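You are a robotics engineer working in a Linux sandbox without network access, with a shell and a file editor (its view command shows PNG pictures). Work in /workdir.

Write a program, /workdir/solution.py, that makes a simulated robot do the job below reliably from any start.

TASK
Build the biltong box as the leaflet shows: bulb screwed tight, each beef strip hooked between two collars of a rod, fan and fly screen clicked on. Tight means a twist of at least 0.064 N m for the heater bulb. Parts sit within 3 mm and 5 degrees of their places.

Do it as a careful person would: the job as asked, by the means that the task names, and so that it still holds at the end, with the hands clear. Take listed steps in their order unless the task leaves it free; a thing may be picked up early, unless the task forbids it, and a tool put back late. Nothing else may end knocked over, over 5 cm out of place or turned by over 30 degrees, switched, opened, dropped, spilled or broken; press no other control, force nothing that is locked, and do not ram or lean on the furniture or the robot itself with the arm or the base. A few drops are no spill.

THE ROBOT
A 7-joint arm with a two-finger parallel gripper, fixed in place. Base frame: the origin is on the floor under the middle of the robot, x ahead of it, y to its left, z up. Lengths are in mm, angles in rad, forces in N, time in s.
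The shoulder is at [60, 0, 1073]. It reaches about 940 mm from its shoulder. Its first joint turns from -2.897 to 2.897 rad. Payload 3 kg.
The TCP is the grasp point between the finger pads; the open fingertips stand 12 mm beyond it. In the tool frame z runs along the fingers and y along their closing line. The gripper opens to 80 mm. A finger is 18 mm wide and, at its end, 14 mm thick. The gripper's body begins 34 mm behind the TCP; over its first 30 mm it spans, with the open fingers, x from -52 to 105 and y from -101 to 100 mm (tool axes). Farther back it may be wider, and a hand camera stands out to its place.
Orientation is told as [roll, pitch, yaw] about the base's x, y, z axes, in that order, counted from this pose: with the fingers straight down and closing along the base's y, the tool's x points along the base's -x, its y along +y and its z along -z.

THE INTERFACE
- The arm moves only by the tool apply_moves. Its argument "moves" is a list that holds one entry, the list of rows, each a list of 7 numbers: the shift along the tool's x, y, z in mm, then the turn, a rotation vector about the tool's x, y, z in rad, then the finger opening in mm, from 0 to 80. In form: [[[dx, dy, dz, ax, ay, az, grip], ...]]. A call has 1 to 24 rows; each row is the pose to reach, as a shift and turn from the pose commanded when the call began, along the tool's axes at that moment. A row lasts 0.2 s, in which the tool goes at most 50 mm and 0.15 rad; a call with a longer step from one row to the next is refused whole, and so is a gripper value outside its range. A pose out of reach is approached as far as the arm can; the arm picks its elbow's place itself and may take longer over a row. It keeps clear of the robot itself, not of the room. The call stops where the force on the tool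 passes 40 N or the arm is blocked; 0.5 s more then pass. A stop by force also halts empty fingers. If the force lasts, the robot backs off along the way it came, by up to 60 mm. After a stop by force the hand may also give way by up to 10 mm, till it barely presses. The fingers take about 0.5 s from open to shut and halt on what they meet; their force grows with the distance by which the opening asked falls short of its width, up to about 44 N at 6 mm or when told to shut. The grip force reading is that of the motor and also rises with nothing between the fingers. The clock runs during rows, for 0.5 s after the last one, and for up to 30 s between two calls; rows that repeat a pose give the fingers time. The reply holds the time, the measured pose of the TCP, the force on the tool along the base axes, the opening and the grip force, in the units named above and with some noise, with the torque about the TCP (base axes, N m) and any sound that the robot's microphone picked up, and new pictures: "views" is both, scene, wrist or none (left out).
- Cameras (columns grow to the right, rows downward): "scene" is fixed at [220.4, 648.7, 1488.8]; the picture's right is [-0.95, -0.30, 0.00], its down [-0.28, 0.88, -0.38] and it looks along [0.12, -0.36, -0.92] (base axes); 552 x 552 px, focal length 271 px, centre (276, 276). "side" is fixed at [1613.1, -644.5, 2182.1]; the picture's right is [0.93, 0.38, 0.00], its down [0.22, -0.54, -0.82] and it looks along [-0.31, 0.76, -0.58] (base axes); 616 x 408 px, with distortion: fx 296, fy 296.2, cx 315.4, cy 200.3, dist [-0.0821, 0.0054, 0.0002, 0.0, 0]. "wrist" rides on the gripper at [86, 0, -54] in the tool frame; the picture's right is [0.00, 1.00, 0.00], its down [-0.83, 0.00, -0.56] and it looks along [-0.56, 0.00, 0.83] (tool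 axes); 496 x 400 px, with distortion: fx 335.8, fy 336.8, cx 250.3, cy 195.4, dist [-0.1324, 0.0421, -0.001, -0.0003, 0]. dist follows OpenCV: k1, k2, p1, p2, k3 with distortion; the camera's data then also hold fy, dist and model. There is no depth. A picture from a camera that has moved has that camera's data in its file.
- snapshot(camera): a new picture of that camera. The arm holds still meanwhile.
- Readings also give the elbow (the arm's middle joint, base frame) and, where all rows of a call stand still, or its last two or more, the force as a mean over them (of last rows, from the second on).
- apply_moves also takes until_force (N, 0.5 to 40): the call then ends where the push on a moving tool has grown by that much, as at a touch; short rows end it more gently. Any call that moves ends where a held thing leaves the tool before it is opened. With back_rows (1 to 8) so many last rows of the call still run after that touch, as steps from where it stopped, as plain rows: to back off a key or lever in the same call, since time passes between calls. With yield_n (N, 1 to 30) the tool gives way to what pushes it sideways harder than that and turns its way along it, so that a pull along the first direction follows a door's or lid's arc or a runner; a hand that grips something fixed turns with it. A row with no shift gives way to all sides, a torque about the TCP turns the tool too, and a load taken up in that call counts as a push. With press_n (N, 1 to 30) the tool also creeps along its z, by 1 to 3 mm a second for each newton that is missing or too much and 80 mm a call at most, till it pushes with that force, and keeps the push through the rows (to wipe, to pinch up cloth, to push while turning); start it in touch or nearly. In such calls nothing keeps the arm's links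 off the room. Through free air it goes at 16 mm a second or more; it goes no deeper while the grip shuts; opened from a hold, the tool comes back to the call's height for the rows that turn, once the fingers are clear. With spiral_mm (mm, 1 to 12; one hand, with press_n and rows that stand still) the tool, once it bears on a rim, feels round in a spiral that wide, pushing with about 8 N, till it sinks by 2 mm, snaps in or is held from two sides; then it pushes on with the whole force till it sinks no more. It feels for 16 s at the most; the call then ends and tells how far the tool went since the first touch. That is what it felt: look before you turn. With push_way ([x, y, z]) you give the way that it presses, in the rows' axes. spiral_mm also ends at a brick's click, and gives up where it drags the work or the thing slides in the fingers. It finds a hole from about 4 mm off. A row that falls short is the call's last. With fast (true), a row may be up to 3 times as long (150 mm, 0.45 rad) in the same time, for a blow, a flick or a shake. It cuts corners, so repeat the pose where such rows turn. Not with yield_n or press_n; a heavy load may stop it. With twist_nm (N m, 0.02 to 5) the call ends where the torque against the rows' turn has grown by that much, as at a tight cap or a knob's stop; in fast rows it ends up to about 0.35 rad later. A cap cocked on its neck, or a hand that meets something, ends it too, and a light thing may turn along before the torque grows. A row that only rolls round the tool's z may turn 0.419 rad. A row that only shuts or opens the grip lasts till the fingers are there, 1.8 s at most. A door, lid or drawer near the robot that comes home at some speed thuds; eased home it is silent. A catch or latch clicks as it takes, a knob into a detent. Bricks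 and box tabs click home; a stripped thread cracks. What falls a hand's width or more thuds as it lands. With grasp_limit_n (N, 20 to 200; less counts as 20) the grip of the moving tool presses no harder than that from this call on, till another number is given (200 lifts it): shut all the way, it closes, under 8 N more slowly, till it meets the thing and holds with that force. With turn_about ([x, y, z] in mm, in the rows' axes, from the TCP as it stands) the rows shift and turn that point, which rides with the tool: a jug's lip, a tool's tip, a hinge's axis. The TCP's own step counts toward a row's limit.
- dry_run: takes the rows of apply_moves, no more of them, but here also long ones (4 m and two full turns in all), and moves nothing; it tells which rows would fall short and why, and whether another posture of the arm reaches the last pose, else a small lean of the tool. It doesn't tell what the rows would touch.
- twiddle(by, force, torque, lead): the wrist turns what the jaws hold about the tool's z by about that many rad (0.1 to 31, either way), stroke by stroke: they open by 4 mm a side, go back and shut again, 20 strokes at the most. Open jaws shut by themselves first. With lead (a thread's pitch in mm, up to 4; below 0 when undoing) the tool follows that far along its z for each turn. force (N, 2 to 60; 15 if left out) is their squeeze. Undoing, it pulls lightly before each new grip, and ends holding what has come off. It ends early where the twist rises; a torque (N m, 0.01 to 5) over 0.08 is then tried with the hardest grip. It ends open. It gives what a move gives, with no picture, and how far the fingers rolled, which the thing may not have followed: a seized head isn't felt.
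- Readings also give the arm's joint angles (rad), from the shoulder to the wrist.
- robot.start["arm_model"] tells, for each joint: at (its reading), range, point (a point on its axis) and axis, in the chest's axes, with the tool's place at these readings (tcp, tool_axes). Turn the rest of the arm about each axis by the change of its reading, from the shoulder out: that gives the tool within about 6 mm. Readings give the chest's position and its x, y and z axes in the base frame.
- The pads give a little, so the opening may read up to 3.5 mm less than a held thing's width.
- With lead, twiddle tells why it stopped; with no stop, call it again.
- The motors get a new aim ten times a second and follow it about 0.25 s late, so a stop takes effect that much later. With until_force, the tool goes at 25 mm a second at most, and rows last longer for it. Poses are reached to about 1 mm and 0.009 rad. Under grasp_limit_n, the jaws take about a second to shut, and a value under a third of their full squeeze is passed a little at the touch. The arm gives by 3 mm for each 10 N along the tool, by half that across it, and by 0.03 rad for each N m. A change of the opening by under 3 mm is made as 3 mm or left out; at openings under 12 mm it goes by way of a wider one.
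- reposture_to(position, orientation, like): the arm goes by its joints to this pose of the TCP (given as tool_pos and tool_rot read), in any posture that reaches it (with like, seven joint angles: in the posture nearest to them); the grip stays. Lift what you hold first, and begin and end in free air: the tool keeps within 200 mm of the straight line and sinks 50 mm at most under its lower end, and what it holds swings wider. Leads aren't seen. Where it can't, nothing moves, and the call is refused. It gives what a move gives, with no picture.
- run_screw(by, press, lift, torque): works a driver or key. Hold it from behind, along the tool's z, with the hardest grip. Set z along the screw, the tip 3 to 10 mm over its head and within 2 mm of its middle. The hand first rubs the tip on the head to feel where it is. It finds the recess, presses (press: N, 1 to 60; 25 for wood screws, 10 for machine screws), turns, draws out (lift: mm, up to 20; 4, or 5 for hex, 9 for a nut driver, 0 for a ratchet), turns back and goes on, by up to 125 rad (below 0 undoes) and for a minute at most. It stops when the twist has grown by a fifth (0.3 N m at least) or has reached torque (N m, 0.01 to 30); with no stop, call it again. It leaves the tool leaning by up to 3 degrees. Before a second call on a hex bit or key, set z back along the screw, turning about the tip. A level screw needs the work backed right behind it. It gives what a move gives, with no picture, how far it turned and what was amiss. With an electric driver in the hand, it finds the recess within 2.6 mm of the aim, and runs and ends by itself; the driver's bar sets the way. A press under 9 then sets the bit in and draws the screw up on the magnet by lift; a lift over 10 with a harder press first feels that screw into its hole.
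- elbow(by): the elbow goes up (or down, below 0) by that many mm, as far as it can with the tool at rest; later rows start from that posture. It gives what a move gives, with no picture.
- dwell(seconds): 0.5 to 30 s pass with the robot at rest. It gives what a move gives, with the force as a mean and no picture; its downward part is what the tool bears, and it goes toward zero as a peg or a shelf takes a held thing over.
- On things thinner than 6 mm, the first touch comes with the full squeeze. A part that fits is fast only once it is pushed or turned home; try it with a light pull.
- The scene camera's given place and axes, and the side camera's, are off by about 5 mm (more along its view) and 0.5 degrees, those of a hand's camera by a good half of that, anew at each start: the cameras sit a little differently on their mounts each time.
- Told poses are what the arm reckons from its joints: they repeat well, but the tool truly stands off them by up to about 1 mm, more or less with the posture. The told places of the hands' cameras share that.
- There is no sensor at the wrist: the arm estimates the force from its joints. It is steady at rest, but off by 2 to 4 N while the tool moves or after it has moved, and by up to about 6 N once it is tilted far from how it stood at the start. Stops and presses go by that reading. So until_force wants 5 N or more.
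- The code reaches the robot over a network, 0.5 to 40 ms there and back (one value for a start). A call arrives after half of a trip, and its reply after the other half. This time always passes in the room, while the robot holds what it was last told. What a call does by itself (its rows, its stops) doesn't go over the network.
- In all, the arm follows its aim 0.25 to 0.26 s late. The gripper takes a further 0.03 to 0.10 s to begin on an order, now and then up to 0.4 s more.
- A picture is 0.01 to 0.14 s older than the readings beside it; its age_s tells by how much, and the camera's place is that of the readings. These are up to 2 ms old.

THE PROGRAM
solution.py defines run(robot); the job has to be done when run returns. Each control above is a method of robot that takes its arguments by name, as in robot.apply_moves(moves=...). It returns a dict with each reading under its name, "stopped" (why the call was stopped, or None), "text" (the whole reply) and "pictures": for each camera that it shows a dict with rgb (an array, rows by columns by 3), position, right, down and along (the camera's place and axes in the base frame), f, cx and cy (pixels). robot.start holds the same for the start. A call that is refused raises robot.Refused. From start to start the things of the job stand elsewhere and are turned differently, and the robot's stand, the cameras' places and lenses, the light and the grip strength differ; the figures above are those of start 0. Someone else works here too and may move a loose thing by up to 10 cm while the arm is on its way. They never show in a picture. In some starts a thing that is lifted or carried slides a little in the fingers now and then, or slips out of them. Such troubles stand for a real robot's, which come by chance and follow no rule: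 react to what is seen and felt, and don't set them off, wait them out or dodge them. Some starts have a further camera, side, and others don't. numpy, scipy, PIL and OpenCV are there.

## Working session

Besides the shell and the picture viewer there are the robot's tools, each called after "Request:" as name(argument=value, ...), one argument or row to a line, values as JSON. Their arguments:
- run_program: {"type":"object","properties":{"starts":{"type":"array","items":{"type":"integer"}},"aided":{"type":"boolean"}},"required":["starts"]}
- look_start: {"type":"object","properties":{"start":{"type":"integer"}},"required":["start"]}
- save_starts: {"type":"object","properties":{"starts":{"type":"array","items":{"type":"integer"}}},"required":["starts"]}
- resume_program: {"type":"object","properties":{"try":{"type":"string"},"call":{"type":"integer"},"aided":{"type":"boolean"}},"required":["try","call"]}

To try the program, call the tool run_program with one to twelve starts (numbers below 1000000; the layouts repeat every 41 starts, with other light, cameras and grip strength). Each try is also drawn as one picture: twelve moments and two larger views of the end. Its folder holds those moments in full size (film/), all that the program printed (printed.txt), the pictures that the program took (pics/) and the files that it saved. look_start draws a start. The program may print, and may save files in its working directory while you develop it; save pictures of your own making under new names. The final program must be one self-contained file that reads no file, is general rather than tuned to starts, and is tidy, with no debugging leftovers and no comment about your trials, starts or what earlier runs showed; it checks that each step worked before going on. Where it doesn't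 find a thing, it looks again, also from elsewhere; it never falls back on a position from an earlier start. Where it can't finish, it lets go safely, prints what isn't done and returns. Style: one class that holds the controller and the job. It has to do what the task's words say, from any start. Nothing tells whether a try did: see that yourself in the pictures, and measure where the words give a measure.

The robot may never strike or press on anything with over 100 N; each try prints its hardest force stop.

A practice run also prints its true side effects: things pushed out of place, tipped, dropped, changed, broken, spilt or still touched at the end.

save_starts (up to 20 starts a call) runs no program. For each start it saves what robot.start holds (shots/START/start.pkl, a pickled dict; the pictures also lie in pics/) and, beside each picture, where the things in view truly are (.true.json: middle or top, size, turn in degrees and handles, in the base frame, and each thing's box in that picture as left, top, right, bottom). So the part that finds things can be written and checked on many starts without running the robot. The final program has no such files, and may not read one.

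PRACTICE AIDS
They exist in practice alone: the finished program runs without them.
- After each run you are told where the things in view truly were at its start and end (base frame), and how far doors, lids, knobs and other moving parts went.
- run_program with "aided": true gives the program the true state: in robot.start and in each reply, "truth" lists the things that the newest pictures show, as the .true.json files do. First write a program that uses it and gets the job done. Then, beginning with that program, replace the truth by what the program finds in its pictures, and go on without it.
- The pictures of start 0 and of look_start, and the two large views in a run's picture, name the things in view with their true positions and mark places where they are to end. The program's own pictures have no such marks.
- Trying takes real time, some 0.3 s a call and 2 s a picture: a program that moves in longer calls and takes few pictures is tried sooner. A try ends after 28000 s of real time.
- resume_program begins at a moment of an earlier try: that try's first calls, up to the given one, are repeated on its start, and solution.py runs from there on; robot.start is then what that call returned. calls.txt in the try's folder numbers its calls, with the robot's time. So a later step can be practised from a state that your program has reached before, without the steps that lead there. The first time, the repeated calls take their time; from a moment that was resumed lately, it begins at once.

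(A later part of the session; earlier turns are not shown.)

```bash
cd /workdir && ls && wc -l src/*.py && cat build.sh && cat exp.py | head -80
```

```text
L
S
__pycache__
ba.py
base.py
build.sh
cal_005.npy
cal_006.npy
dev.py
dv.py
e1.py
e2.py
e3.py
e4.py
e5.py
ed.py
exp.py
fix006.npy
full.py
lay.py
lib.py
log.txt
mont.py
off.py
pics
plan.py
runs
shots
solution.py
src
src_v1
src_v2
src_v3
src_v4
src_v5
src_v6
src_v7
start0
t1.py
t10.py
t11.py
t12.py
t13.py
t14.py
t15.py
t16.py
t17.py
t18.py
t19.py
t2.py
t20.py
t21.py
t22.py
t23.py
t24.py
t25.py
t26.py
t27.py
t28.py
t29.py
t3.py
t30.py
t31.py
t32.py
t33.py
t34.py
t35.py
t36.py
t37.py
t38.py
t39.py
t4.py
t40.py
t5.py
t6.py
t7.py
t8.py
t9.py
tl.py
truth.py
v
    34 src/00_head.py
   132 src/10_geom.py
   236 src/20_models.py
   220 src/30_arm.py
   228 src/40_eye.py
   160 src/45_room.py
   250 src/50_find.py
   220 src/60_hand.py
   126 src/65_fallen.py
   365 src/70_job.py
     4 src/90_tmp.py
  1975 total
#!/bin/bash
# build.sh [experiment.py]
cd /workdir
if [ -z "$1" ]; then cat src/*.py > solution.py; else cat src/*.py dev.py "$1" > solution.py; fi
cat src/*.py > lib.py
python3 -m py_compile solution.py
TAGS='survey bulb tight plate reach panel0 panel1 panel2 rod0 rod1 rod2 strip0 strip1 strip2 strip3 strip4 strip5 panel3 lid fan fanclick screen screenclick'.split()
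def play(b,after=None,until=None):
    S=list(zip(TAGS,b.steps()))
    if after: S=S[TAGS.index(after)+1:]
    try:
        for n,st in S:
            b.tag=n
            if not b.persist(*st): print('GAVE UP',n); b.trace('GAVE UP'); break
            b.dump(n)
            if n==until: break
        else: print('DONE')
        b.clear_hand()
    finally: b.save()
def run(robot): play(Dev(robot))
```

```bash
cd /workdir && cat src/00_head.py src/10_geom.py src/20_models.py
```

```text
"""Builds the biltong box as its leaflet shows.

Every thing is found by matching a model of its edges to pictures of the wrist camera, which is
calibrated on the box frame first. Lengths are in mm, angles in rad; poses are 4 x 4 matrices.
"""
import contextlib
import itertools
import re
from functools import partial

import cv2
import numpy as np
from scipy import ndimage
from scipy.spatial.transform import Rotation

X, Y, Z = np.eye(3)
DEG = np.pi / 180
FINGERS_DOWN = np.diag([-1.0, 1.0, -1.0])

# The hand camera in the tool frame; the rows are the picture's right, down and along.
CAMERA_AT = np.array([86.5, 0.0, -54.0])
CAMERA_AXES = np.array([[0.0, 1.0, 0.0], [-0.8271, 0.0, -0.5621], [-0.5621, 0.0, 0.8271]])

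# The arm: TCP to the wrist along the tool and across it, and the wrist's least and greatest distance from the shoulder.
WRIST_BACK, WRIST_ASIDE, FOLDED, STRETCH = 207.0, 88.0, 212.0, 714.0
# The variances with which it reaches a place and an orientation.
SCATTER = np.diag(np.repeat([0.5, 0.005], 3) ** 2)

# Weights of red, green and blue in which a thing stands out from what lies round it.
BRIGHT, WHITE, WOOD = (0.3, 0.6, 0.1), (0.0, 0.3, 0.7), (0.7, 0.6, -0.3)
TEAL, SLATE = (-1.0, 0.7, 0.3), (-0.5, 0.0, 1.5)

ROD_HEIGHT = 17.6


class Trouble(Exception):
    """A step did not work out."""


def unit(v):
    return v / np.maximum(np.linalg.norm(v, axis=-1, keepdims=True), 1e-9)


def wrap(angle, period=2 * np.pi):
    return (angle + period / 2) % period - period / 2


def pose(at=(0, 0, 0), turn=(0, 0, 0)):
    """The pose with this place and this rotation vector or matrix."""
    result = np.eye(4)
    result[:3, :3] = turn if np.ndim(turn) == 2 else cv2.Rodrigues(np.array(turn, float))[0]
    result[:3, 3] = at
    return result


def shift(x=0.0, y=0.0, z=0.0):
    return pose((x, y, z))


def spin(axis, angle, about=(0, 0, 0)):
    """A turn about the line through a point."""
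    return pose(about) @ pose(turn=np.multiply(axis, angle)) @ pose(np.negative(about))


def hand(at, yaw=0.0):
    """The tool pose with the fingers straight down; the camera looks along yaw."""
    return pose(at, Z * yaw) @ pose(turn=FINGERS_DOWN)


def inverse(p):
    return np.linalg.inv(p)


def carry(p, points):
    return np.asarray(points, float) @ p[:3, :3].T + p[:3, 3]


def rotvec(p):
    return Rotation.from_matrix(p[:3, :3]).as_rotvec()


def yaw_of(p):
    return np.arctan2(p[1, 0], p[0, 0])


def apart(a, b):
    """The level distance between two poses."""
    return np.linalg.norm(a[:2, 3] - b[:2, 3])


def between(a, b, share):
    step = inverse(a) @ b
    return a @ pose(step[:3, 3] * share, rotvec(step) * share)


def edge(a, b, out, face, sign=0, rim=False, step=5.0, radius=0.0):
    """Samples of a straight edge of a face: place, outward direction, face normal, radius, sign, rim.

    The sign is 1 where the face is brighter than what lies beyond the edge and -1 where it is darker.
    A rim counts only where it is the thing's outline.
    """
    a, b = np.array(a, float), np.array(b, float)
    count = max(2, int(round(np.linalg.norm(b - a) / step)))
    places = a + np.outer((np.arange(count) + 0.5) / count, b - a)
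    return np.c_[places, np.tile(np.r_[out, face, radius, sign, rim], (count, 1))]


def block(low, high, sign=0, step=5.0):
    """The outline of a box."""
    middle, half = np.add(low, high) / 2, np.subtract(high, low) / 2
    edges = []
    for (face, out, along), s, t in itertools.product(itertools.permutations((X, Y, Z)), (1, -1), (1, -1)):
        centre = middle + half * (s * face + t * out)
        edges.append(edge(centre - half * along, centre + half * along, t * out, s * face, sign, True, step))
    return np.vstack(edges)


def ring(centre, radius, sign=0, hole=False, rim=False, face=Z, step=2.5):
    """The outer edge of a disc, or the edge of a hole."""
    count = max(10, int(2 * np.pi * radius / step))
    angles = np.arange(count) * 2 * np.pi / count
    out = np.outer(np.cos(angles), Y) + np.outer(np.sin(angles), np.cross(face, Y))
    return np.c_[np.add(centre, radius * out), -out if hole else out,
                 np.tile(np.r_[face, 0.0, sign, rim], (count, 1))]


def barrel(a, b, radius, sign=0, step=3.0):
    """The two sides that a cylinder shows from wherever it is seen."""
    axis = unit(np.subtract(b, a))
    return np.vstack([edge(a, b, axis, 0 * Z, sign, False, step, side * radius) for side in (1, -1)])


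def cylinder(a, b, radius, sign=0):
    """The outline of a cylinder along x or z."""
    axis = unit(np.subtract(b, a))
    ends = np.vstack([ring(b, radius, sign, rim=True, face=axis), ring(a, radius, sign, rim=True, face=-axis)])
    return np.vstack([barrel(a, b, radius, sign), ends, ends[:, [0, 1, 2, 6, 7, 8, 3, 4, 5, 9, 10, 11]]])


def moved(p, samples):
    turn = p[:3, :3].T
    return np.c_[carry(p, samples[:, :3]), samples[:, 3:6] @ turn, samples[:, 6:9] @ turn, samples[:, 9:]]


def mirrored(*edges, axes=(0, 1)):
    samples = np.vstack(edges)
    for axis in axes:
        samples = np.vstack([samples, moved(np.diag(1.0 - 2 * np.eye(4)[axis]), samples)])
    return samples


def plan_view(samples):
    """The samples of known sign that outline a thing from above."""
    samples = samples.copy()
    lying = (samples[:, 9] != 0) & (samples[:, 5] == 0)
    samples[lying, 3:6] = np.cross(samples[lying, 3:6], Z) * np.sign(samples[lying, 9:10])
    samples[lying, :3] += samples[lying, 3:6] * np.abs(samples[lying, 9:10])
    return samples[(lying | (samples[:, 8] > 0.999)) & (samples[:, 10] != 0)]


def model(*edges, colour=BRIGHT, period=np.pi, solids=()):
    """A thing's edges, those to search by, the turn after which it looks the same, and the boxes that hide edges."""
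    edges = np.vstack(edges)
    return dict(edges=edges, key=plan_view(edges), colour=np.array(colour, np.float32), period=period,
                solids=np.array(solids, float).reshape(-1, 2, 3))



def only(samples, test):
    return samples[test(*samples[:, :3].T)]


def top_face(low, high, sign=1, step=5.0):
    edges = block(low, high, sign, step)
    edges[:, 11] = 0
    return edges[edges[:, 8] == 1]


def frame_model():
    post = [only(block((88, 58, 24), (110, 80, 224), 1, 8),
                 lambda x, y, z: (z > 25) & ((z < 223) | (x > 109) | (y > 79)))]
    for s in (1, -1):
        x, y = 99 + 2.4 * s, 69 + 2.4 * s
        post += [edge((x, 58, 34), (x, 58, 224), -s * X, -Y, 1, step=12),
                 edge((88, y, 34), (88, y, 224), -s * Y, -X, 1, step=12),
                 edge((x, 59, 224), (x, 64, 224), -s * X, Z, 1, step=2),
                 edge((89, y, 224), (94, y, 224), -s * Y, Z, 1, step=2)]
    base = only(block((-110, -80, 4), (110, 80, 24), 1), lambda x, y, z: (z < 24) | (abs(x) < 87) | (abs(y) < 57))
    posts = [np.sort([(88 * s, 58 * t, 0), (110 * s, 80 * t, 224)], axis=0) for s in (1, -1) for t in (1, -1)]
    frame = model(mirrored(*post), base, ring((0, 0, 40), 13.2, 1, rim=True), ring((0, 0, 40), 7, 1, hole=True),
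                  solids=posts)
    return dict(frame, key=np.vstack([frame["key"], *(top_face(*box, step=2.5) for box in posts)]))


def bulb_model():
    lower = ring((0, 0, 27.2), 12.5, 1, rim=True, face=-Z)
    return model(barrel((0, 0, 30), (0, 0, 44), 13.1, 1), ring((0, 0, 46.9), 12.4, 1, rim=True), lower,
                 lower[:, [0, 1, 2, 6, 7, 8, 3, 4, 5, 9, 10, 11]], colour=WHITE, period=0)


def plate_model():
    holes = mirrored(ring((68, 40, 3), 3.7, 1, hole=True))
    return model(block((-83, -53, 0), (83, 53, 3), 1), holes, colour=WHITE,
                 solids=[(-3.3, -21, 3), (3.3, 21, 19)])


def rod_model():
    def part(start, end, radius, sign):
        return (barrel if sign > 0 else cylinder)((start, 0, ROD_HEIGHT), (end, 0, ROD_HEIGHT), radius, sign)

    return model(mirrored(part(0, 15, 5.85, 1), part(17, 31, 3.9, 1), part(38, 47, 3.9, 1), part(54, 101, 3.9, 1),
                          part(33, 35.7, 6.7, -1), part(49, 51.7, 6.7, -1), part(103.5, 111, 6.7, -1), axes=(0,)))


def lid_model():
    return model(block((-110, -80, 8), (110, 80, 18), 1), ring((0, 0, 28), 28.3, -1, rim=True),
                 ring((0, 0, 18), 28.3, -1), solids=[(-18, -18, 18), (18, 18, 28)])


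def hook_model():
    profile = np.array([(0, y, z) for y, z in ((-8.6, 127), (-8.6, 121.3), (-5.6, 121.3), (-5.6, 125.7), (0, 129.7),
                                               (5.6, 125.7), (5.6, 110), (-1.5, 102), (-1.5, 97), (1.5, 97),
                                               (1.5, 99.5), (8.8, 108.5), (8.8, 127))])
    sides = []
    for (a, b), face in itertools.product(zip(profile, profile[1:]), (X, -X)):
        out = unit(np.cross(b - a, X))
        sides += [edge(a + 3 * face, b + 3 * face, out, face, 1, True, 1.5),
                  edge(a + 3 * face, b + 3 * face, face, out, 1, True, 1.5)]
    return model(block((-3, -7, 132.7), (3, 7, 148), 1, 2), *sides, colour=WHITE, period=2 * np.pi,
                 solids=[(-3, -7, 130), (3, 7, 148), (-3, 5.6, 108), (3, 8.8, 130)])


def is_beef(rgb):
    return rgb[..., 0] - rgb[..., 1] > 0.42 * (rgb[..., 0] + rgb[..., 1] + 10)


def strip_model():
    """A hook with its beef strip."""
    hook = hook_model()
    meat = only(block((-11, -3.5, 29), (11, 3.5, 104), -1, 2), lambda x, y, z: (abs(z - 66) < 30) | (z < 30) & (abs(x) < 7))
    return dict(hook, edges=np.vstack([hook["edges"], meat]))


def stand_model():
    upright, base = ((113, -11.7, 11), (122, 11.7, 132.7)), ((-122, -39.7, 0), (122, 39.7, 11))
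    end = [only(block(*upright, 0, 4), lambda x, y, z: (z > 40) & (z < 132)), top_face(*upright, step=2),
           only(top_face(*base, step=2), lambda x, y, z: (x == 122) & (abs(y) > 12))]
    return model(only(top_face(*base, step=9), lambda x, y, z: abs(x) < 122), mirrored(*end, axes=(0,)),
                 barrel((-110, 0, 125), (110, 0, 125), 4, 0, 16), colour=WOOD,
                 solids=[upright, ((-122, -11.7, 11), (-113, 11.7, 132.7))])


def panel_model(kind):
    if kind == "end":
        teeth = [block((start, -2, 211), (end, 2, 212), 1, 3) for start, end in ((7, 29), (43, 64.5))]
        sides = [edge((x, y, 176), (x, y, 207), way * X, y / 2 * Y, 0, True, 4)
                 for x, way in ((4.5, -1), (31.5, 1), (40.5, -1)) for y in (2, -2)]
        outline = only(block((-64.5, -2, 12), (64.5, 2, 212)), lambda x, y, z: (z > 50) & (z < 211))
        return model(mirrored(only(np.vstack(teeth), lambda x, y, z: z == 212), *sides, axes=(0,)), outline)
    outline = only(block((-94.5, -2, 12), (94.5, 2, 212), 1), lambda x, y, z: (z > 20) & ((z < 205) | (abs(x) < 89)))
    return model(outline, colour=WHITE)


def rack_model(panels):
    """The rack with these panels in it."""
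    bars = [((-50, y + start, 10), (50, y + end, 41)) for y in (-60, -20, 20, 60) for start, end in ((-12, -2.6), (2.6, 12))]
    key = np.vstack([top_face((-75, -85, 0), (75, 85, 10.4)), *(top_face(*bar) for bar in bars)])
    edges, solids = [key], bars
    for kind, slot, _ in panels:
        edges.append(moved(shift(y=slot) @ spin(X, 0.014), panel_model(kind)["edges"]))
        if kind != "clear":
            solids.append(carry(shift(y=slot), BULK[kind][0]) - [0 * Z, 36 * Z * (kind == "end")])
            key = only(key, lambda x, y, z: (y < slot + 50 * (z < 12)) | (z > 50))
        if kind == "white":
            sides = [edge((94.5, slot - 2, z), (94.5, slot - 1, z), X, Z, 1, step=0.2) for z in (110, 145, 180, 205)]
            key = np.vstack([key, mirrored(*sides, edge((0, slot, 212), (90, slot, 212), Y, Z, 1), axes=(0,))])
    return dict(model(*edges, period=2 * np.pi, solids=solids), key=key)


def rack_bulk(panels):
    boxes = [((-75, -85, 0), (75, 85, 12)), ((-50, -72, 0), (50, 72, 41))]
    return boxes + [carry(shift(y=slot), BULK[kind][0]) + [-6 * Y, 6 * Y] for kind, slot, _ in panels]


SHAPES = dict(
    frame=frame_model(), bulb=bulb_model(), plate=plate_model(), rod=rod_model(), lid=lid_model(),
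    hook=hook_model(), strip=strip_model(), stand=stand_model(), end=panel_model("end"), white=panel_model("white"),
    clear=panel_model("clear"),
    fan=model(cylinder(0 * Z, 29.5 * Z, 24.1, 1), ring(29.5 * Z, 20.9, 1, hole=True), colour=SLATE, period=0),
    screen=model(cylinder(0 * Z, 13 * Z, 27.2, 1), colour=TEAL, period=0))

# The share of a thing's edges that must be seen for it to count as found.
ENOUGH = dict(frame=0.48, bulb=0.75, plate=0.65, rod=0.65, lid=0.6, hook=0.6, stand=0.45, end=0.55, white=0.55,
              clear=0.4, fan=0.6, screen=0.68, rack=0.35, strip=0.47)

# The steps by which the edges of a thing nearly repeat.
PITCHES = dict(rod=16 * X, rack=40 * Y)

# The share that must be seen once it is built in.
SEATED = dict(bulb=0.6, plate=0.55, end=0.4, white=0.45, clear=0.4, rod=0.5, hook=0.35, lid=0.45, fan=0.5, screen=0.5)

# The room that things take up, as boxes (low corner, high corner) in their own frames.
BULK = dict(
    frame=[((-110, -83, 0), (110, 80, 24)), *SHAPES["frame"]["solids"]],
    stand=[((-122, -40, 0), (122, 40, 12)), ((-122, -4, 121), (122, 4, 129)), *SHAPES["stand"]["solids"],
           ((-106, -10, 28), (106, 10, 148))],
    cradle=[((-111, -50, 0), (111, 50, 25))], holder=[((-22, -22, 0), (22, 22, 17))],
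    bulb=[((-13, -13, 0), (13, 13, 48))], plate=[((-83, -53, 0), (83, 53, 3)), ((-4, -21, 0), (4, 21, 19))],
    lid=[((-110, -80, 0), (110, 80, 18)), ((-28, -28, 0), (28, 28, 28))],
    fan=[((-24, -24, 0), (24, 24, 30))], screen=[((-27, -27, 0), (27, 27, 13))],
    end=[((-64.5, -2, 12), (64.5, 2, 212))], white=[((-94.5, -2, 12), (94.5, 2, 212))],
    clear=[((-94.5, -2, 12), (94.5, 2, 212))], rod=[((-111, -7, 11), (111, 7, 24))],
    **dict.fromkeys(("hook", "strip"), [((-3, -10, 100), (3, 10, 148)), ((-13, -6, 28), (13, 6, 105))]))

# The things that the camera sees well enough in the fingers to tell whether they have slid.
WATCHED = ("bulb", "plate", "rod", "hook", "lid", "fan", "screen")


def skin(low, high, step=14.0):
    """Points all over the surface of a box."""
    axes = [np.linspace(a, b, int((b - a) / step) + 2) for a, b in zip(low, high)]
    grid = np.stack(np.meshgrid(*axes), axis=-1).reshape(-1, 3)
    return grid[np.any((grid == low) | (grid == high), axis=1)]


# The hand without its fingers in the tool frame, and the wrist's housing with its axis along z.
HAND = np.vstack([skin((-20, -102, -64), (20, 102, -34)), skin((-32, -102, -126), (32, 102, -64)),
                  skin((-53, -35, -160), (-32, 35, -58)), skin((32, -46, -160), (46, 46, -90)),
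                  skin((46, -46, -100), (108, 46, -44)), skin((46, -30, -160), (90, 30, -100))])
HOUSING = np.vstack([ring(along * Z, 50 if along < 120 else 38, step=14)[:, :3] for along in range(-56, 131, 15)])

# The height from which a thing is let down to its seat, where that is far.
ENTRIES = dict(end=205, white=205, clear=205, hook=130)
HOLDERS = dict(bulb="holder", rod="cradle", hook="stand", end="rack", white="rack", clear="rack")

# Each panel's kind, its slot in the rack and its side of the frame; where the rods and the strips go.
PANELS = [("end", -60, pose((99, 0, 12), Z * np.pi / 2)), ("end", -20, pose((-99, 0, 12), Z * np.pi / 2)),
          ("white", 60, shift(0, 69, 12)), ("clear", 20, shift(0, -69, 12))]
NEAR_SLOT = -60
SAG = spin(X, -0.02, 12 * Z)
ROD_SEATS = [shift(0, y, 191.7 - ROD_HEIGHT) for y in (36, 0, -36)]
STRIP_SEATS = [pose((x, y, 66.6), Z * np.pi) for y in (36, 0, -36) for x in (42.3, -42.3)]
PLATE_SEAT = shift(z=74.5)
VENT_HEIGHTS = dict(fan=18.0, screen=38.0)
BULB_SEATS = [pose(27.7 * Z, Z * side * np.pi / 2) for side in (1, -1)]

# The way by which a hook comes off its bar, in its own frame.
UNHOOK = [shift(z=11.5), shift(y=15, z=11.5), shift(y=15, z=30)]


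def either_way(seat):
    return [seat, seat @ spin(Z, np.pi)]


def round_grasps(height, most_lean=24):
    return [(0.6 * abs(lean), hand((height + 0.08 * abs(lean)) * Z, yaw * DEG) @ spin(Y, lean * DEG))
            for yaw in range(0, 360, 20) for lean in range(-most_lean, most_lean + 1, 8)]


def panel_grasps(kind):
    """Grasps along a panel's top edge, upright or leaning along it, with their costs; the best is deep and in the middle."""
    offsets = (0, 18, 52) if kind == "end" else (0, 35, 66, 82)
    spots = [(0, 194), *((offset, 203) for offset in offsets)]
    return [(0.25 * offset + 0.5 * lean + 0.4 * (height - 194),
             pose((side * offset, 0, height), Y * side * lean * DEG) @ hand(0 * Z, yaw))
            for (offset, height), lean, side, yaw in itertools.product(spots, range(0, 49, 8), (1, -1), (0, np.pi))
            if (side > 0 or offset or lean) and (lean <= 32 or offset == offsets[-1])]


def strip_grasps(heights, leans, offsets):
    """Grasps across a fallen strip at these heights, the hand leaning from its top by these angles."""
    return [(0.2 * abs(lean) + 10 * (side % 2 == 0) + 2 * (back - 4),
             pose(height * Z, Z * side * np.pi / 2) @ spin(Y, lean * DEG) @ hand((aside, 0, back), yaw))
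            for height, lean, side, yaw, (aside, back) in itertools.product(heights, leans, range(4), (0, np.pi), offsets)]


TAB_GRASPS = strip_grasps([141], range(0, 65, 8), [(0, 4), (4, 4), (0, 8)])

GRASPS = dict(
    strip=strip_grasps([42, 66, 88], (30, 38, 46, 60, 75, 90, 105, 120), [(0, 4), (0, 8)]),
    post=[(0.0, hand((x, y, 213), yaw)) for x in (99, -99) for y in (69, -69) for yaw in (np.pi / 2, -np.pi / 2)],
    bulb=round_grasps(47), fan=round_grasps(25), screen=round_grasps(14),
    lid=[(0.0, hand(31.5 * Z, flat * DEG)) for flat in range(15, 360, 30)],
    end=panel_grasps("end"), white=panel_grasps("white"), clear=panel_grasps("clear"),
    plate=[(0.4 * abs(lean) + 0.3 * abs(offset), hand((0, offset, 17.5 + 0.08 * abs(lean)), yaw) @ spin(Y, lean * DEG))
           for offset in (0, 10, -10) for lean in range(-32, 33, 8) for yaw in (np.pi / 2, -np.pi / 2)],
    rod=[(0.3 * abs(roll) + 0.2 * abs(offset) + 0.6 * abs(lean),
          pose((offset, 0, ROD_HEIGHT), X * roll * DEG) @ hand(5 * Z, yaw) @ spin(Y, lean * DEG))
         for offset, lean, roll, yaw in itertools.product((0, 42, -42), range(-24, 25, 12), range(-24, 25, 6), (0, np.pi))
         if roll ** 2 + lean ** 2 < 750],
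    hook=[(0.6 * abs(lean), hand((147 + 0.06 * abs(lean)) * Z, yaw) @ spin(Y, lean * DEG))
          for yaw in (0, np.pi) for lean in range(-24, 25, 8)])

# The opening with which the fingers come to a thing, and the thing's least and greatest width.
JAWS = dict(post=(40, 22, 22), bulb=(44, 26, 26), plate=(22, 8, 8), end=(18, 6, 4), white=(18, 6, 4), clear=(18, 6, 4),
            rod=(20, 7.8, 13.4), hook=(24, 6, 14), strip=(36, 6, 28), lid=(72, 55.7, 56.6), fan=(66, 48.2, 48.2), screen=(72, 53.6, 53.6))

# The squeeze for things that the hardest grip would spoil.
SQUEEZES = dict(bulb=20, hook=25, strip=20)

# The strain at a thing's seat beyond which it is rather put down and taken anew.
REGRASP = 22.0
```

```bash
cd /workdir && cat src/30_arm.py
```

```text
class BiltongBox:
    """The controller and the job."""

    def __init__(self, robot):
        self.robot = robot
        self.reply = robot.start
        self.grip = 80.0
        self.resync()
        arm, chest = robot.start["arm_model"], np.array(robot.start["chest position"])
        self.joint_zero, self.joint_range = np.array(arm["at"]), np.array(arm["range"])
        self.joint_points, self.joint_axes = arm["point"] + chest, unit(np.array(arm["axis"]))
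        self.tool_zero = pose(arm["tcp"] + chest, np.transpose(arm["tool_axes"]))
        self.shoulder = self.joint_points[1]
        self.table = 740.0
        self.camera_fix = np.zeros(6)
        self.ceiling = 250.0
        self.place, self.shapes, self.bulk = {}, dict(SHAPES), dict(BULK)
        self.panels = list(PANELS)
        self.stock_rack(self.panels)
        self.load, self.held = None, np.eye(4)
        self.origin = self.goal = self.fallen = None
        self.barred = []
        self.spare_rods, self.homes, self.left = [], {}, {}
        self.handles = [("post", np.eye(4))]
        self.pegs = [shift(x=37 * k - 92.5) for k in range(len(STRIP_SEATS))]
        self.snaps = 0

    # ------------------------------------------------------------------ the arm

    @property
    def tool(self):
        turn = Rotation.from_euler("xyz", self.reply["tool_rot"]).as_matrix()
        return pose(self.reply["tool_pos"], turn @ FINGERS_DOWN)

    @property
    def force(self):
        return np.array(self.reply["contact_force"])

    def azimuth(self, point):
        return np.arctan2(*(point[:3] - self.shoulder)[1::-1])

    def stretch(self, tools):
        """How far the wrist is from the shoulder at these tool poses."""
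        tools = np.asarray(tools)
        along = tools[..., :3, 2]
        wrist = tools[..., :3, 3] - WRIST_BACK * along - self.shoulder
        height = np.sum(wrist * along, axis=-1)
        return np.hypot(height, np.sqrt(np.sum(wrist ** 2, axis=-1) - height ** 2) - WRIST_ASIDE)

    def twist(self, tool):
        """The hand's turn from the arm's plane, and its lean as a rotation vector."""
        axis = np.cross(-Z, tool[:3, 2])
        lean = unit(axis) * np.arctan2(np.linalg.norm(axis), -tool[2, 2])
        upright = pose(turn=-lean) @ tool @ pose(turn=FINGERS_DOWN)
        return wrap(yaw_of(upright) - self.azimuth(tool[:3, 3]) - 45 * DEG) + 45 * DEG, lean

    def links(self, joints):
        """A point on each joint's axis, the axes and the tool's pose at these joint angles."""
        chain, points, axes = np.eye(4), [], []
        for point, axis, angle in zip(self.joint_points, self.joint_axes, joints - self.joint_zero):
            points.append(carry(chain, point))
            axes.append(chain[:3, :3] @ axis)
            chain = chain @ spin(axis, angle, point)
        return np.array(points), np.array(axes), chain @ self.tool_zero

    def joints_for(self, tool, joints=None):
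        """Joint angles that reach a pose, near the given ones or else with the elbow up; or None."""
        if joints is None:
            joints = [self.azimuth(tool[:3, 3]), 0.3, 0.0, 1.6, 0.0, 1.2, -self.twist(tool)[0]]
        low, high = self.joint_range[:, 0] + 0.12, self.joint_range[:, 1] - 0.12
        low[3] = 0.55
        for _ in range(60):
            points, axes, now = self.links(np.array(joints))
            miss = np.r_[tool[:3, 3] - now[:3, 3], 200 * rotvec(tool @ inverse(now))]
            if np.linalg.norm(miss) < 0.5:
                return np.array(joints)
            slope = np.c_[np.cross(axes, now[:3, 3] - points), 200 * axes].T
            change = slope.T @ np.linalg.solve(slope @ slope.T + 50 * np.eye(6), miss)
            joints = np.clip(joints + change * min(1.0, 0.3 / np.abs(change).max()), low, high)
        return None

    def reaches(self, *tools):
        return all(FOLDED <= self.stretch(t) <= STRETCH and abs(self.azimuth(t[:3, 3])) < 100 * DEG
                   and self.joints_for(t) is not None for t in tools)

    def line(self, start, end, step=45.0, turn=0.13):
        way = inverse(start) @ end
        count = int(max(np.linalg.norm(way[:3, 3]) / step, np.linalg.norm(rotvec(way)) / turn)) + 1
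        return [between(start, end, (i + 1) / count) for i in range(count)]

    def resync(self):
        """Takes the measured pose for the commanded one."""
        self.aim, self.doubt = self.tool, 4 * SCATTER

    def track(self, aim):
        """Follows the commanded pose, which the arm does not tell, with a Kalman filter on the measured one."""
        lever = np.eye(6)
        lever[:3, 3:] = np.cross(np.eye(3), (aim - self.aim)[:3, 3]).T
        self.aim, self.doubt = aim, lever @ self.doubt @ lever.T + SCATTER * np.repeat([0.1, 0.005], 3)
        if np.linalg.norm(self.force) < 5 and not self.reply["stopped"]:
            gain = self.doubt @ np.linalg.inv(self.doubt + SCATTER)
            change = gain @ np.r_[(self.tool - aim)[:3, 3], rotvec(self.tool @ inverse(aim))]
            self.aim = pose(change[:3]) @ spin(change[3:], 1.0, aim[:3, 3]) @ aim
            self.doubt = self.doubt - gain @ self.doubt

    def move(self, *tools, step=45.0, **options):
        """Goes in straight lines through these poses. False if the arm stopped before the last."""
        path = [self.aim]
        for tool in tools:
            path += self.line(path[-1], tool, step)
        for first in range(1, len(path), 21):
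            batch = [self.aim] + self.line(self.aim, path[first], 49.0, 0.145) + path[first + 1:first + 21]
            steps = [inverse(self.aim) @ tool for tool in batch[1:]]
            rows = [[*map(float, np.r_[s[:3, 3], rotvec(s)]), float(self.grip)] for s in steps]
            self.reply = self.robot.apply_moves(moves=[rows], **options)
            self.note_reply()
            self.snaps += bool(re.search(r"heard:.*(snap|click)", self.reply["text"]))
            if self.load and ("left the tool" in (self.reply["stopped"] or "")
                              or self.reply["opening"] < JAWS[self.load][1] - 4):
                self.resync()
                raise Trouble(f"the {self.unload()} slipped out of the fingers")
            touch = re.search(r"row (\d+): the force on the tool changed", self.reply["stopped"] or "")
            if touch:
                start, end = batch[int(touch[1]) - 1:int(touch[1]) + 1]
                way = (end - start)[:3, 3]
                self.track(between(start, end, np.clip((self.tool - start)[:3, 3] @ way / (way @ way + 1e-6), -1, 2)))
                return False
            miss = inverse(self.tool) @ batch[-1]
            give = 6 + 0.4 * np.linalg.norm(self.force)
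            if self.reply["stopped"] or np.linalg.norm(miss[:3, 3]) > give or np.linalg.norm(rotvec(miss)) > 0.1:
                self.resync()
                return False
            self.track(batch[-1])
        return True

    def go(self, *tools, **options):
        if not self.move(*tools, **options):
            self.barred.append(carry(self.tool, -WRIST_BACK * Z))
            raise Trouble(f"the arm was held up: {self.reply['stopped'] or 'it fell short'}")

    def feel(self, tool, force=10.0, step=10.0):
        """Goes slowly to a pose. False if it touched something on the way."""
        return self.move(tool, step=step, until_force=force)

    def jaws(self, opening, **options):
        """Opens or shuts the fingers and tells the opening reached."""
        self.grip = opening
        self.move(self.aim, self.aim, **options)
        return self.reply["opening"]

    def arc(self, start, end):
        """Poses from one to the other round the robot's stand, the hand turning as its joint allows."""
        ends = []
        for tool in (start, end):
            twist, lean = self.twist(tool)
            ends.append(np.r_[np.linalg.norm(tool[:2, 3] - self.shoulder[:2]), self.azimuth(tool[:3, 3]),
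                              tool[2, 3], twist, lean])
        way = ends[1] - ends[0]
        length = np.linalg.norm([way[0], way[1] * max(ends[0][0], ends[1][0]), way[2]])
        count = int(max(length / 45, (abs(way[1] + way[3]) + np.linalg.norm(way[4:])) / 0.13)) + 1
        path = []
        for share in (np.arange(count) + 1) / count:
            radius, azimuth, height, twist, *lean = ends[0] + way * share
            at = [*(self.shoulder[:2] + radius * np.array([np.cos(azimuth), np.sin(azimuth)])), height]
            path.append(pose(at, lean) @ hand(0 * Z, azimuth + twist))
        return path

    def within_reach(self, tool):
        """The pose, moved toward the robot or away from it as far as the arm needs."""
        inward = unit((self.shoulder - tool[:3, 3]) * [1, 1, 0])
        for _ in range(200):
            stretch = self.stretch(tool)
            if FOLDED <= stretch <= STRETCH:
                break
            tool = pose(2 * inward * np.sign(stretch - FOLDED)) @ tool
        return tool

    def raised(self, tool):
        """The pose, lifted till the hand and its load are above everything on the table."""
        points = [HAND[::5], [(0, -54, 12), (0, 54, 12)]]
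        points += [carry(self.held, skin(*box, 500)) for box in self.bulk.get(self.load, [])]
        lowest = carry(tool, np.vstack(points))[:, 2].min()
        return self.within_reach(shift(z=max(0.0, self.table + self.ceiling - lowest)) @ tool)

    def reposture(self, tool, joints):
        """Goes by the joints to a pose, in the posture nearest to these angles."""
        turn = Rotation.from_matrix(tool[:3, :3] @ FINGERS_DOWN).as_euler("xyz")
        with contextlib.suppress(self.robot.Refused):
            self.reply = self.robot.reposture_to(position=tool[:3, 3].tolist(), orientation=turn.tolist(),
                                                 like=joints.tolist())
            self.resync()

    def right_elbow(self, slack):
        """Brings the elbow to where clearance() expects it, with the tool at rest. False if it is there already."""
        joints = self.joints_for(self.aim)
        if joints is None:
            return False
        now, wanted = (self.links(np.array(angles))[0][3] for angles in (self.reply["joint angles"], joints))
        if np.linalg.norm(now - wanted) < slack:
            return False
        self.trace("ELBOW", np.linalg.norm(now - wanted))
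        self.reposture(self.aim, joints)
        return True

    def travel(self, tool):
        """Rises till it is clear of everything, crosses over and comes down."""
        up, over = self.raised(self.aim), self.raised(tool)
        if not self.move(*map(self.within_reach, self.line(self.aim, up) + [self.raised(p) for p in self.arc(up, over)])):
            high = self.hover(over, 60)
            joints = self.joints_for(high)
            if self.reply["stopped"] or joints is None or self.raised(self.aim)[2, 3] > self.aim[2, 3] + 15:
                raise Trouble(f"the arm was held up: {self.reply['stopped'] or 'it fell short'}")
            self.trace("SWING", over)
            self.move(self.hover(self.aim, 60))
            self.reposture(high, joints)
            self.go(over)
        low = tool[2, 3] < over[2, 3] - 60
        if self.right_elbow(10 if low else 30) or not np.allclose(over, tool):
            self.go(*map(self.within_reach, self.line(over, tool)[:-1]), tool, step=15)
```

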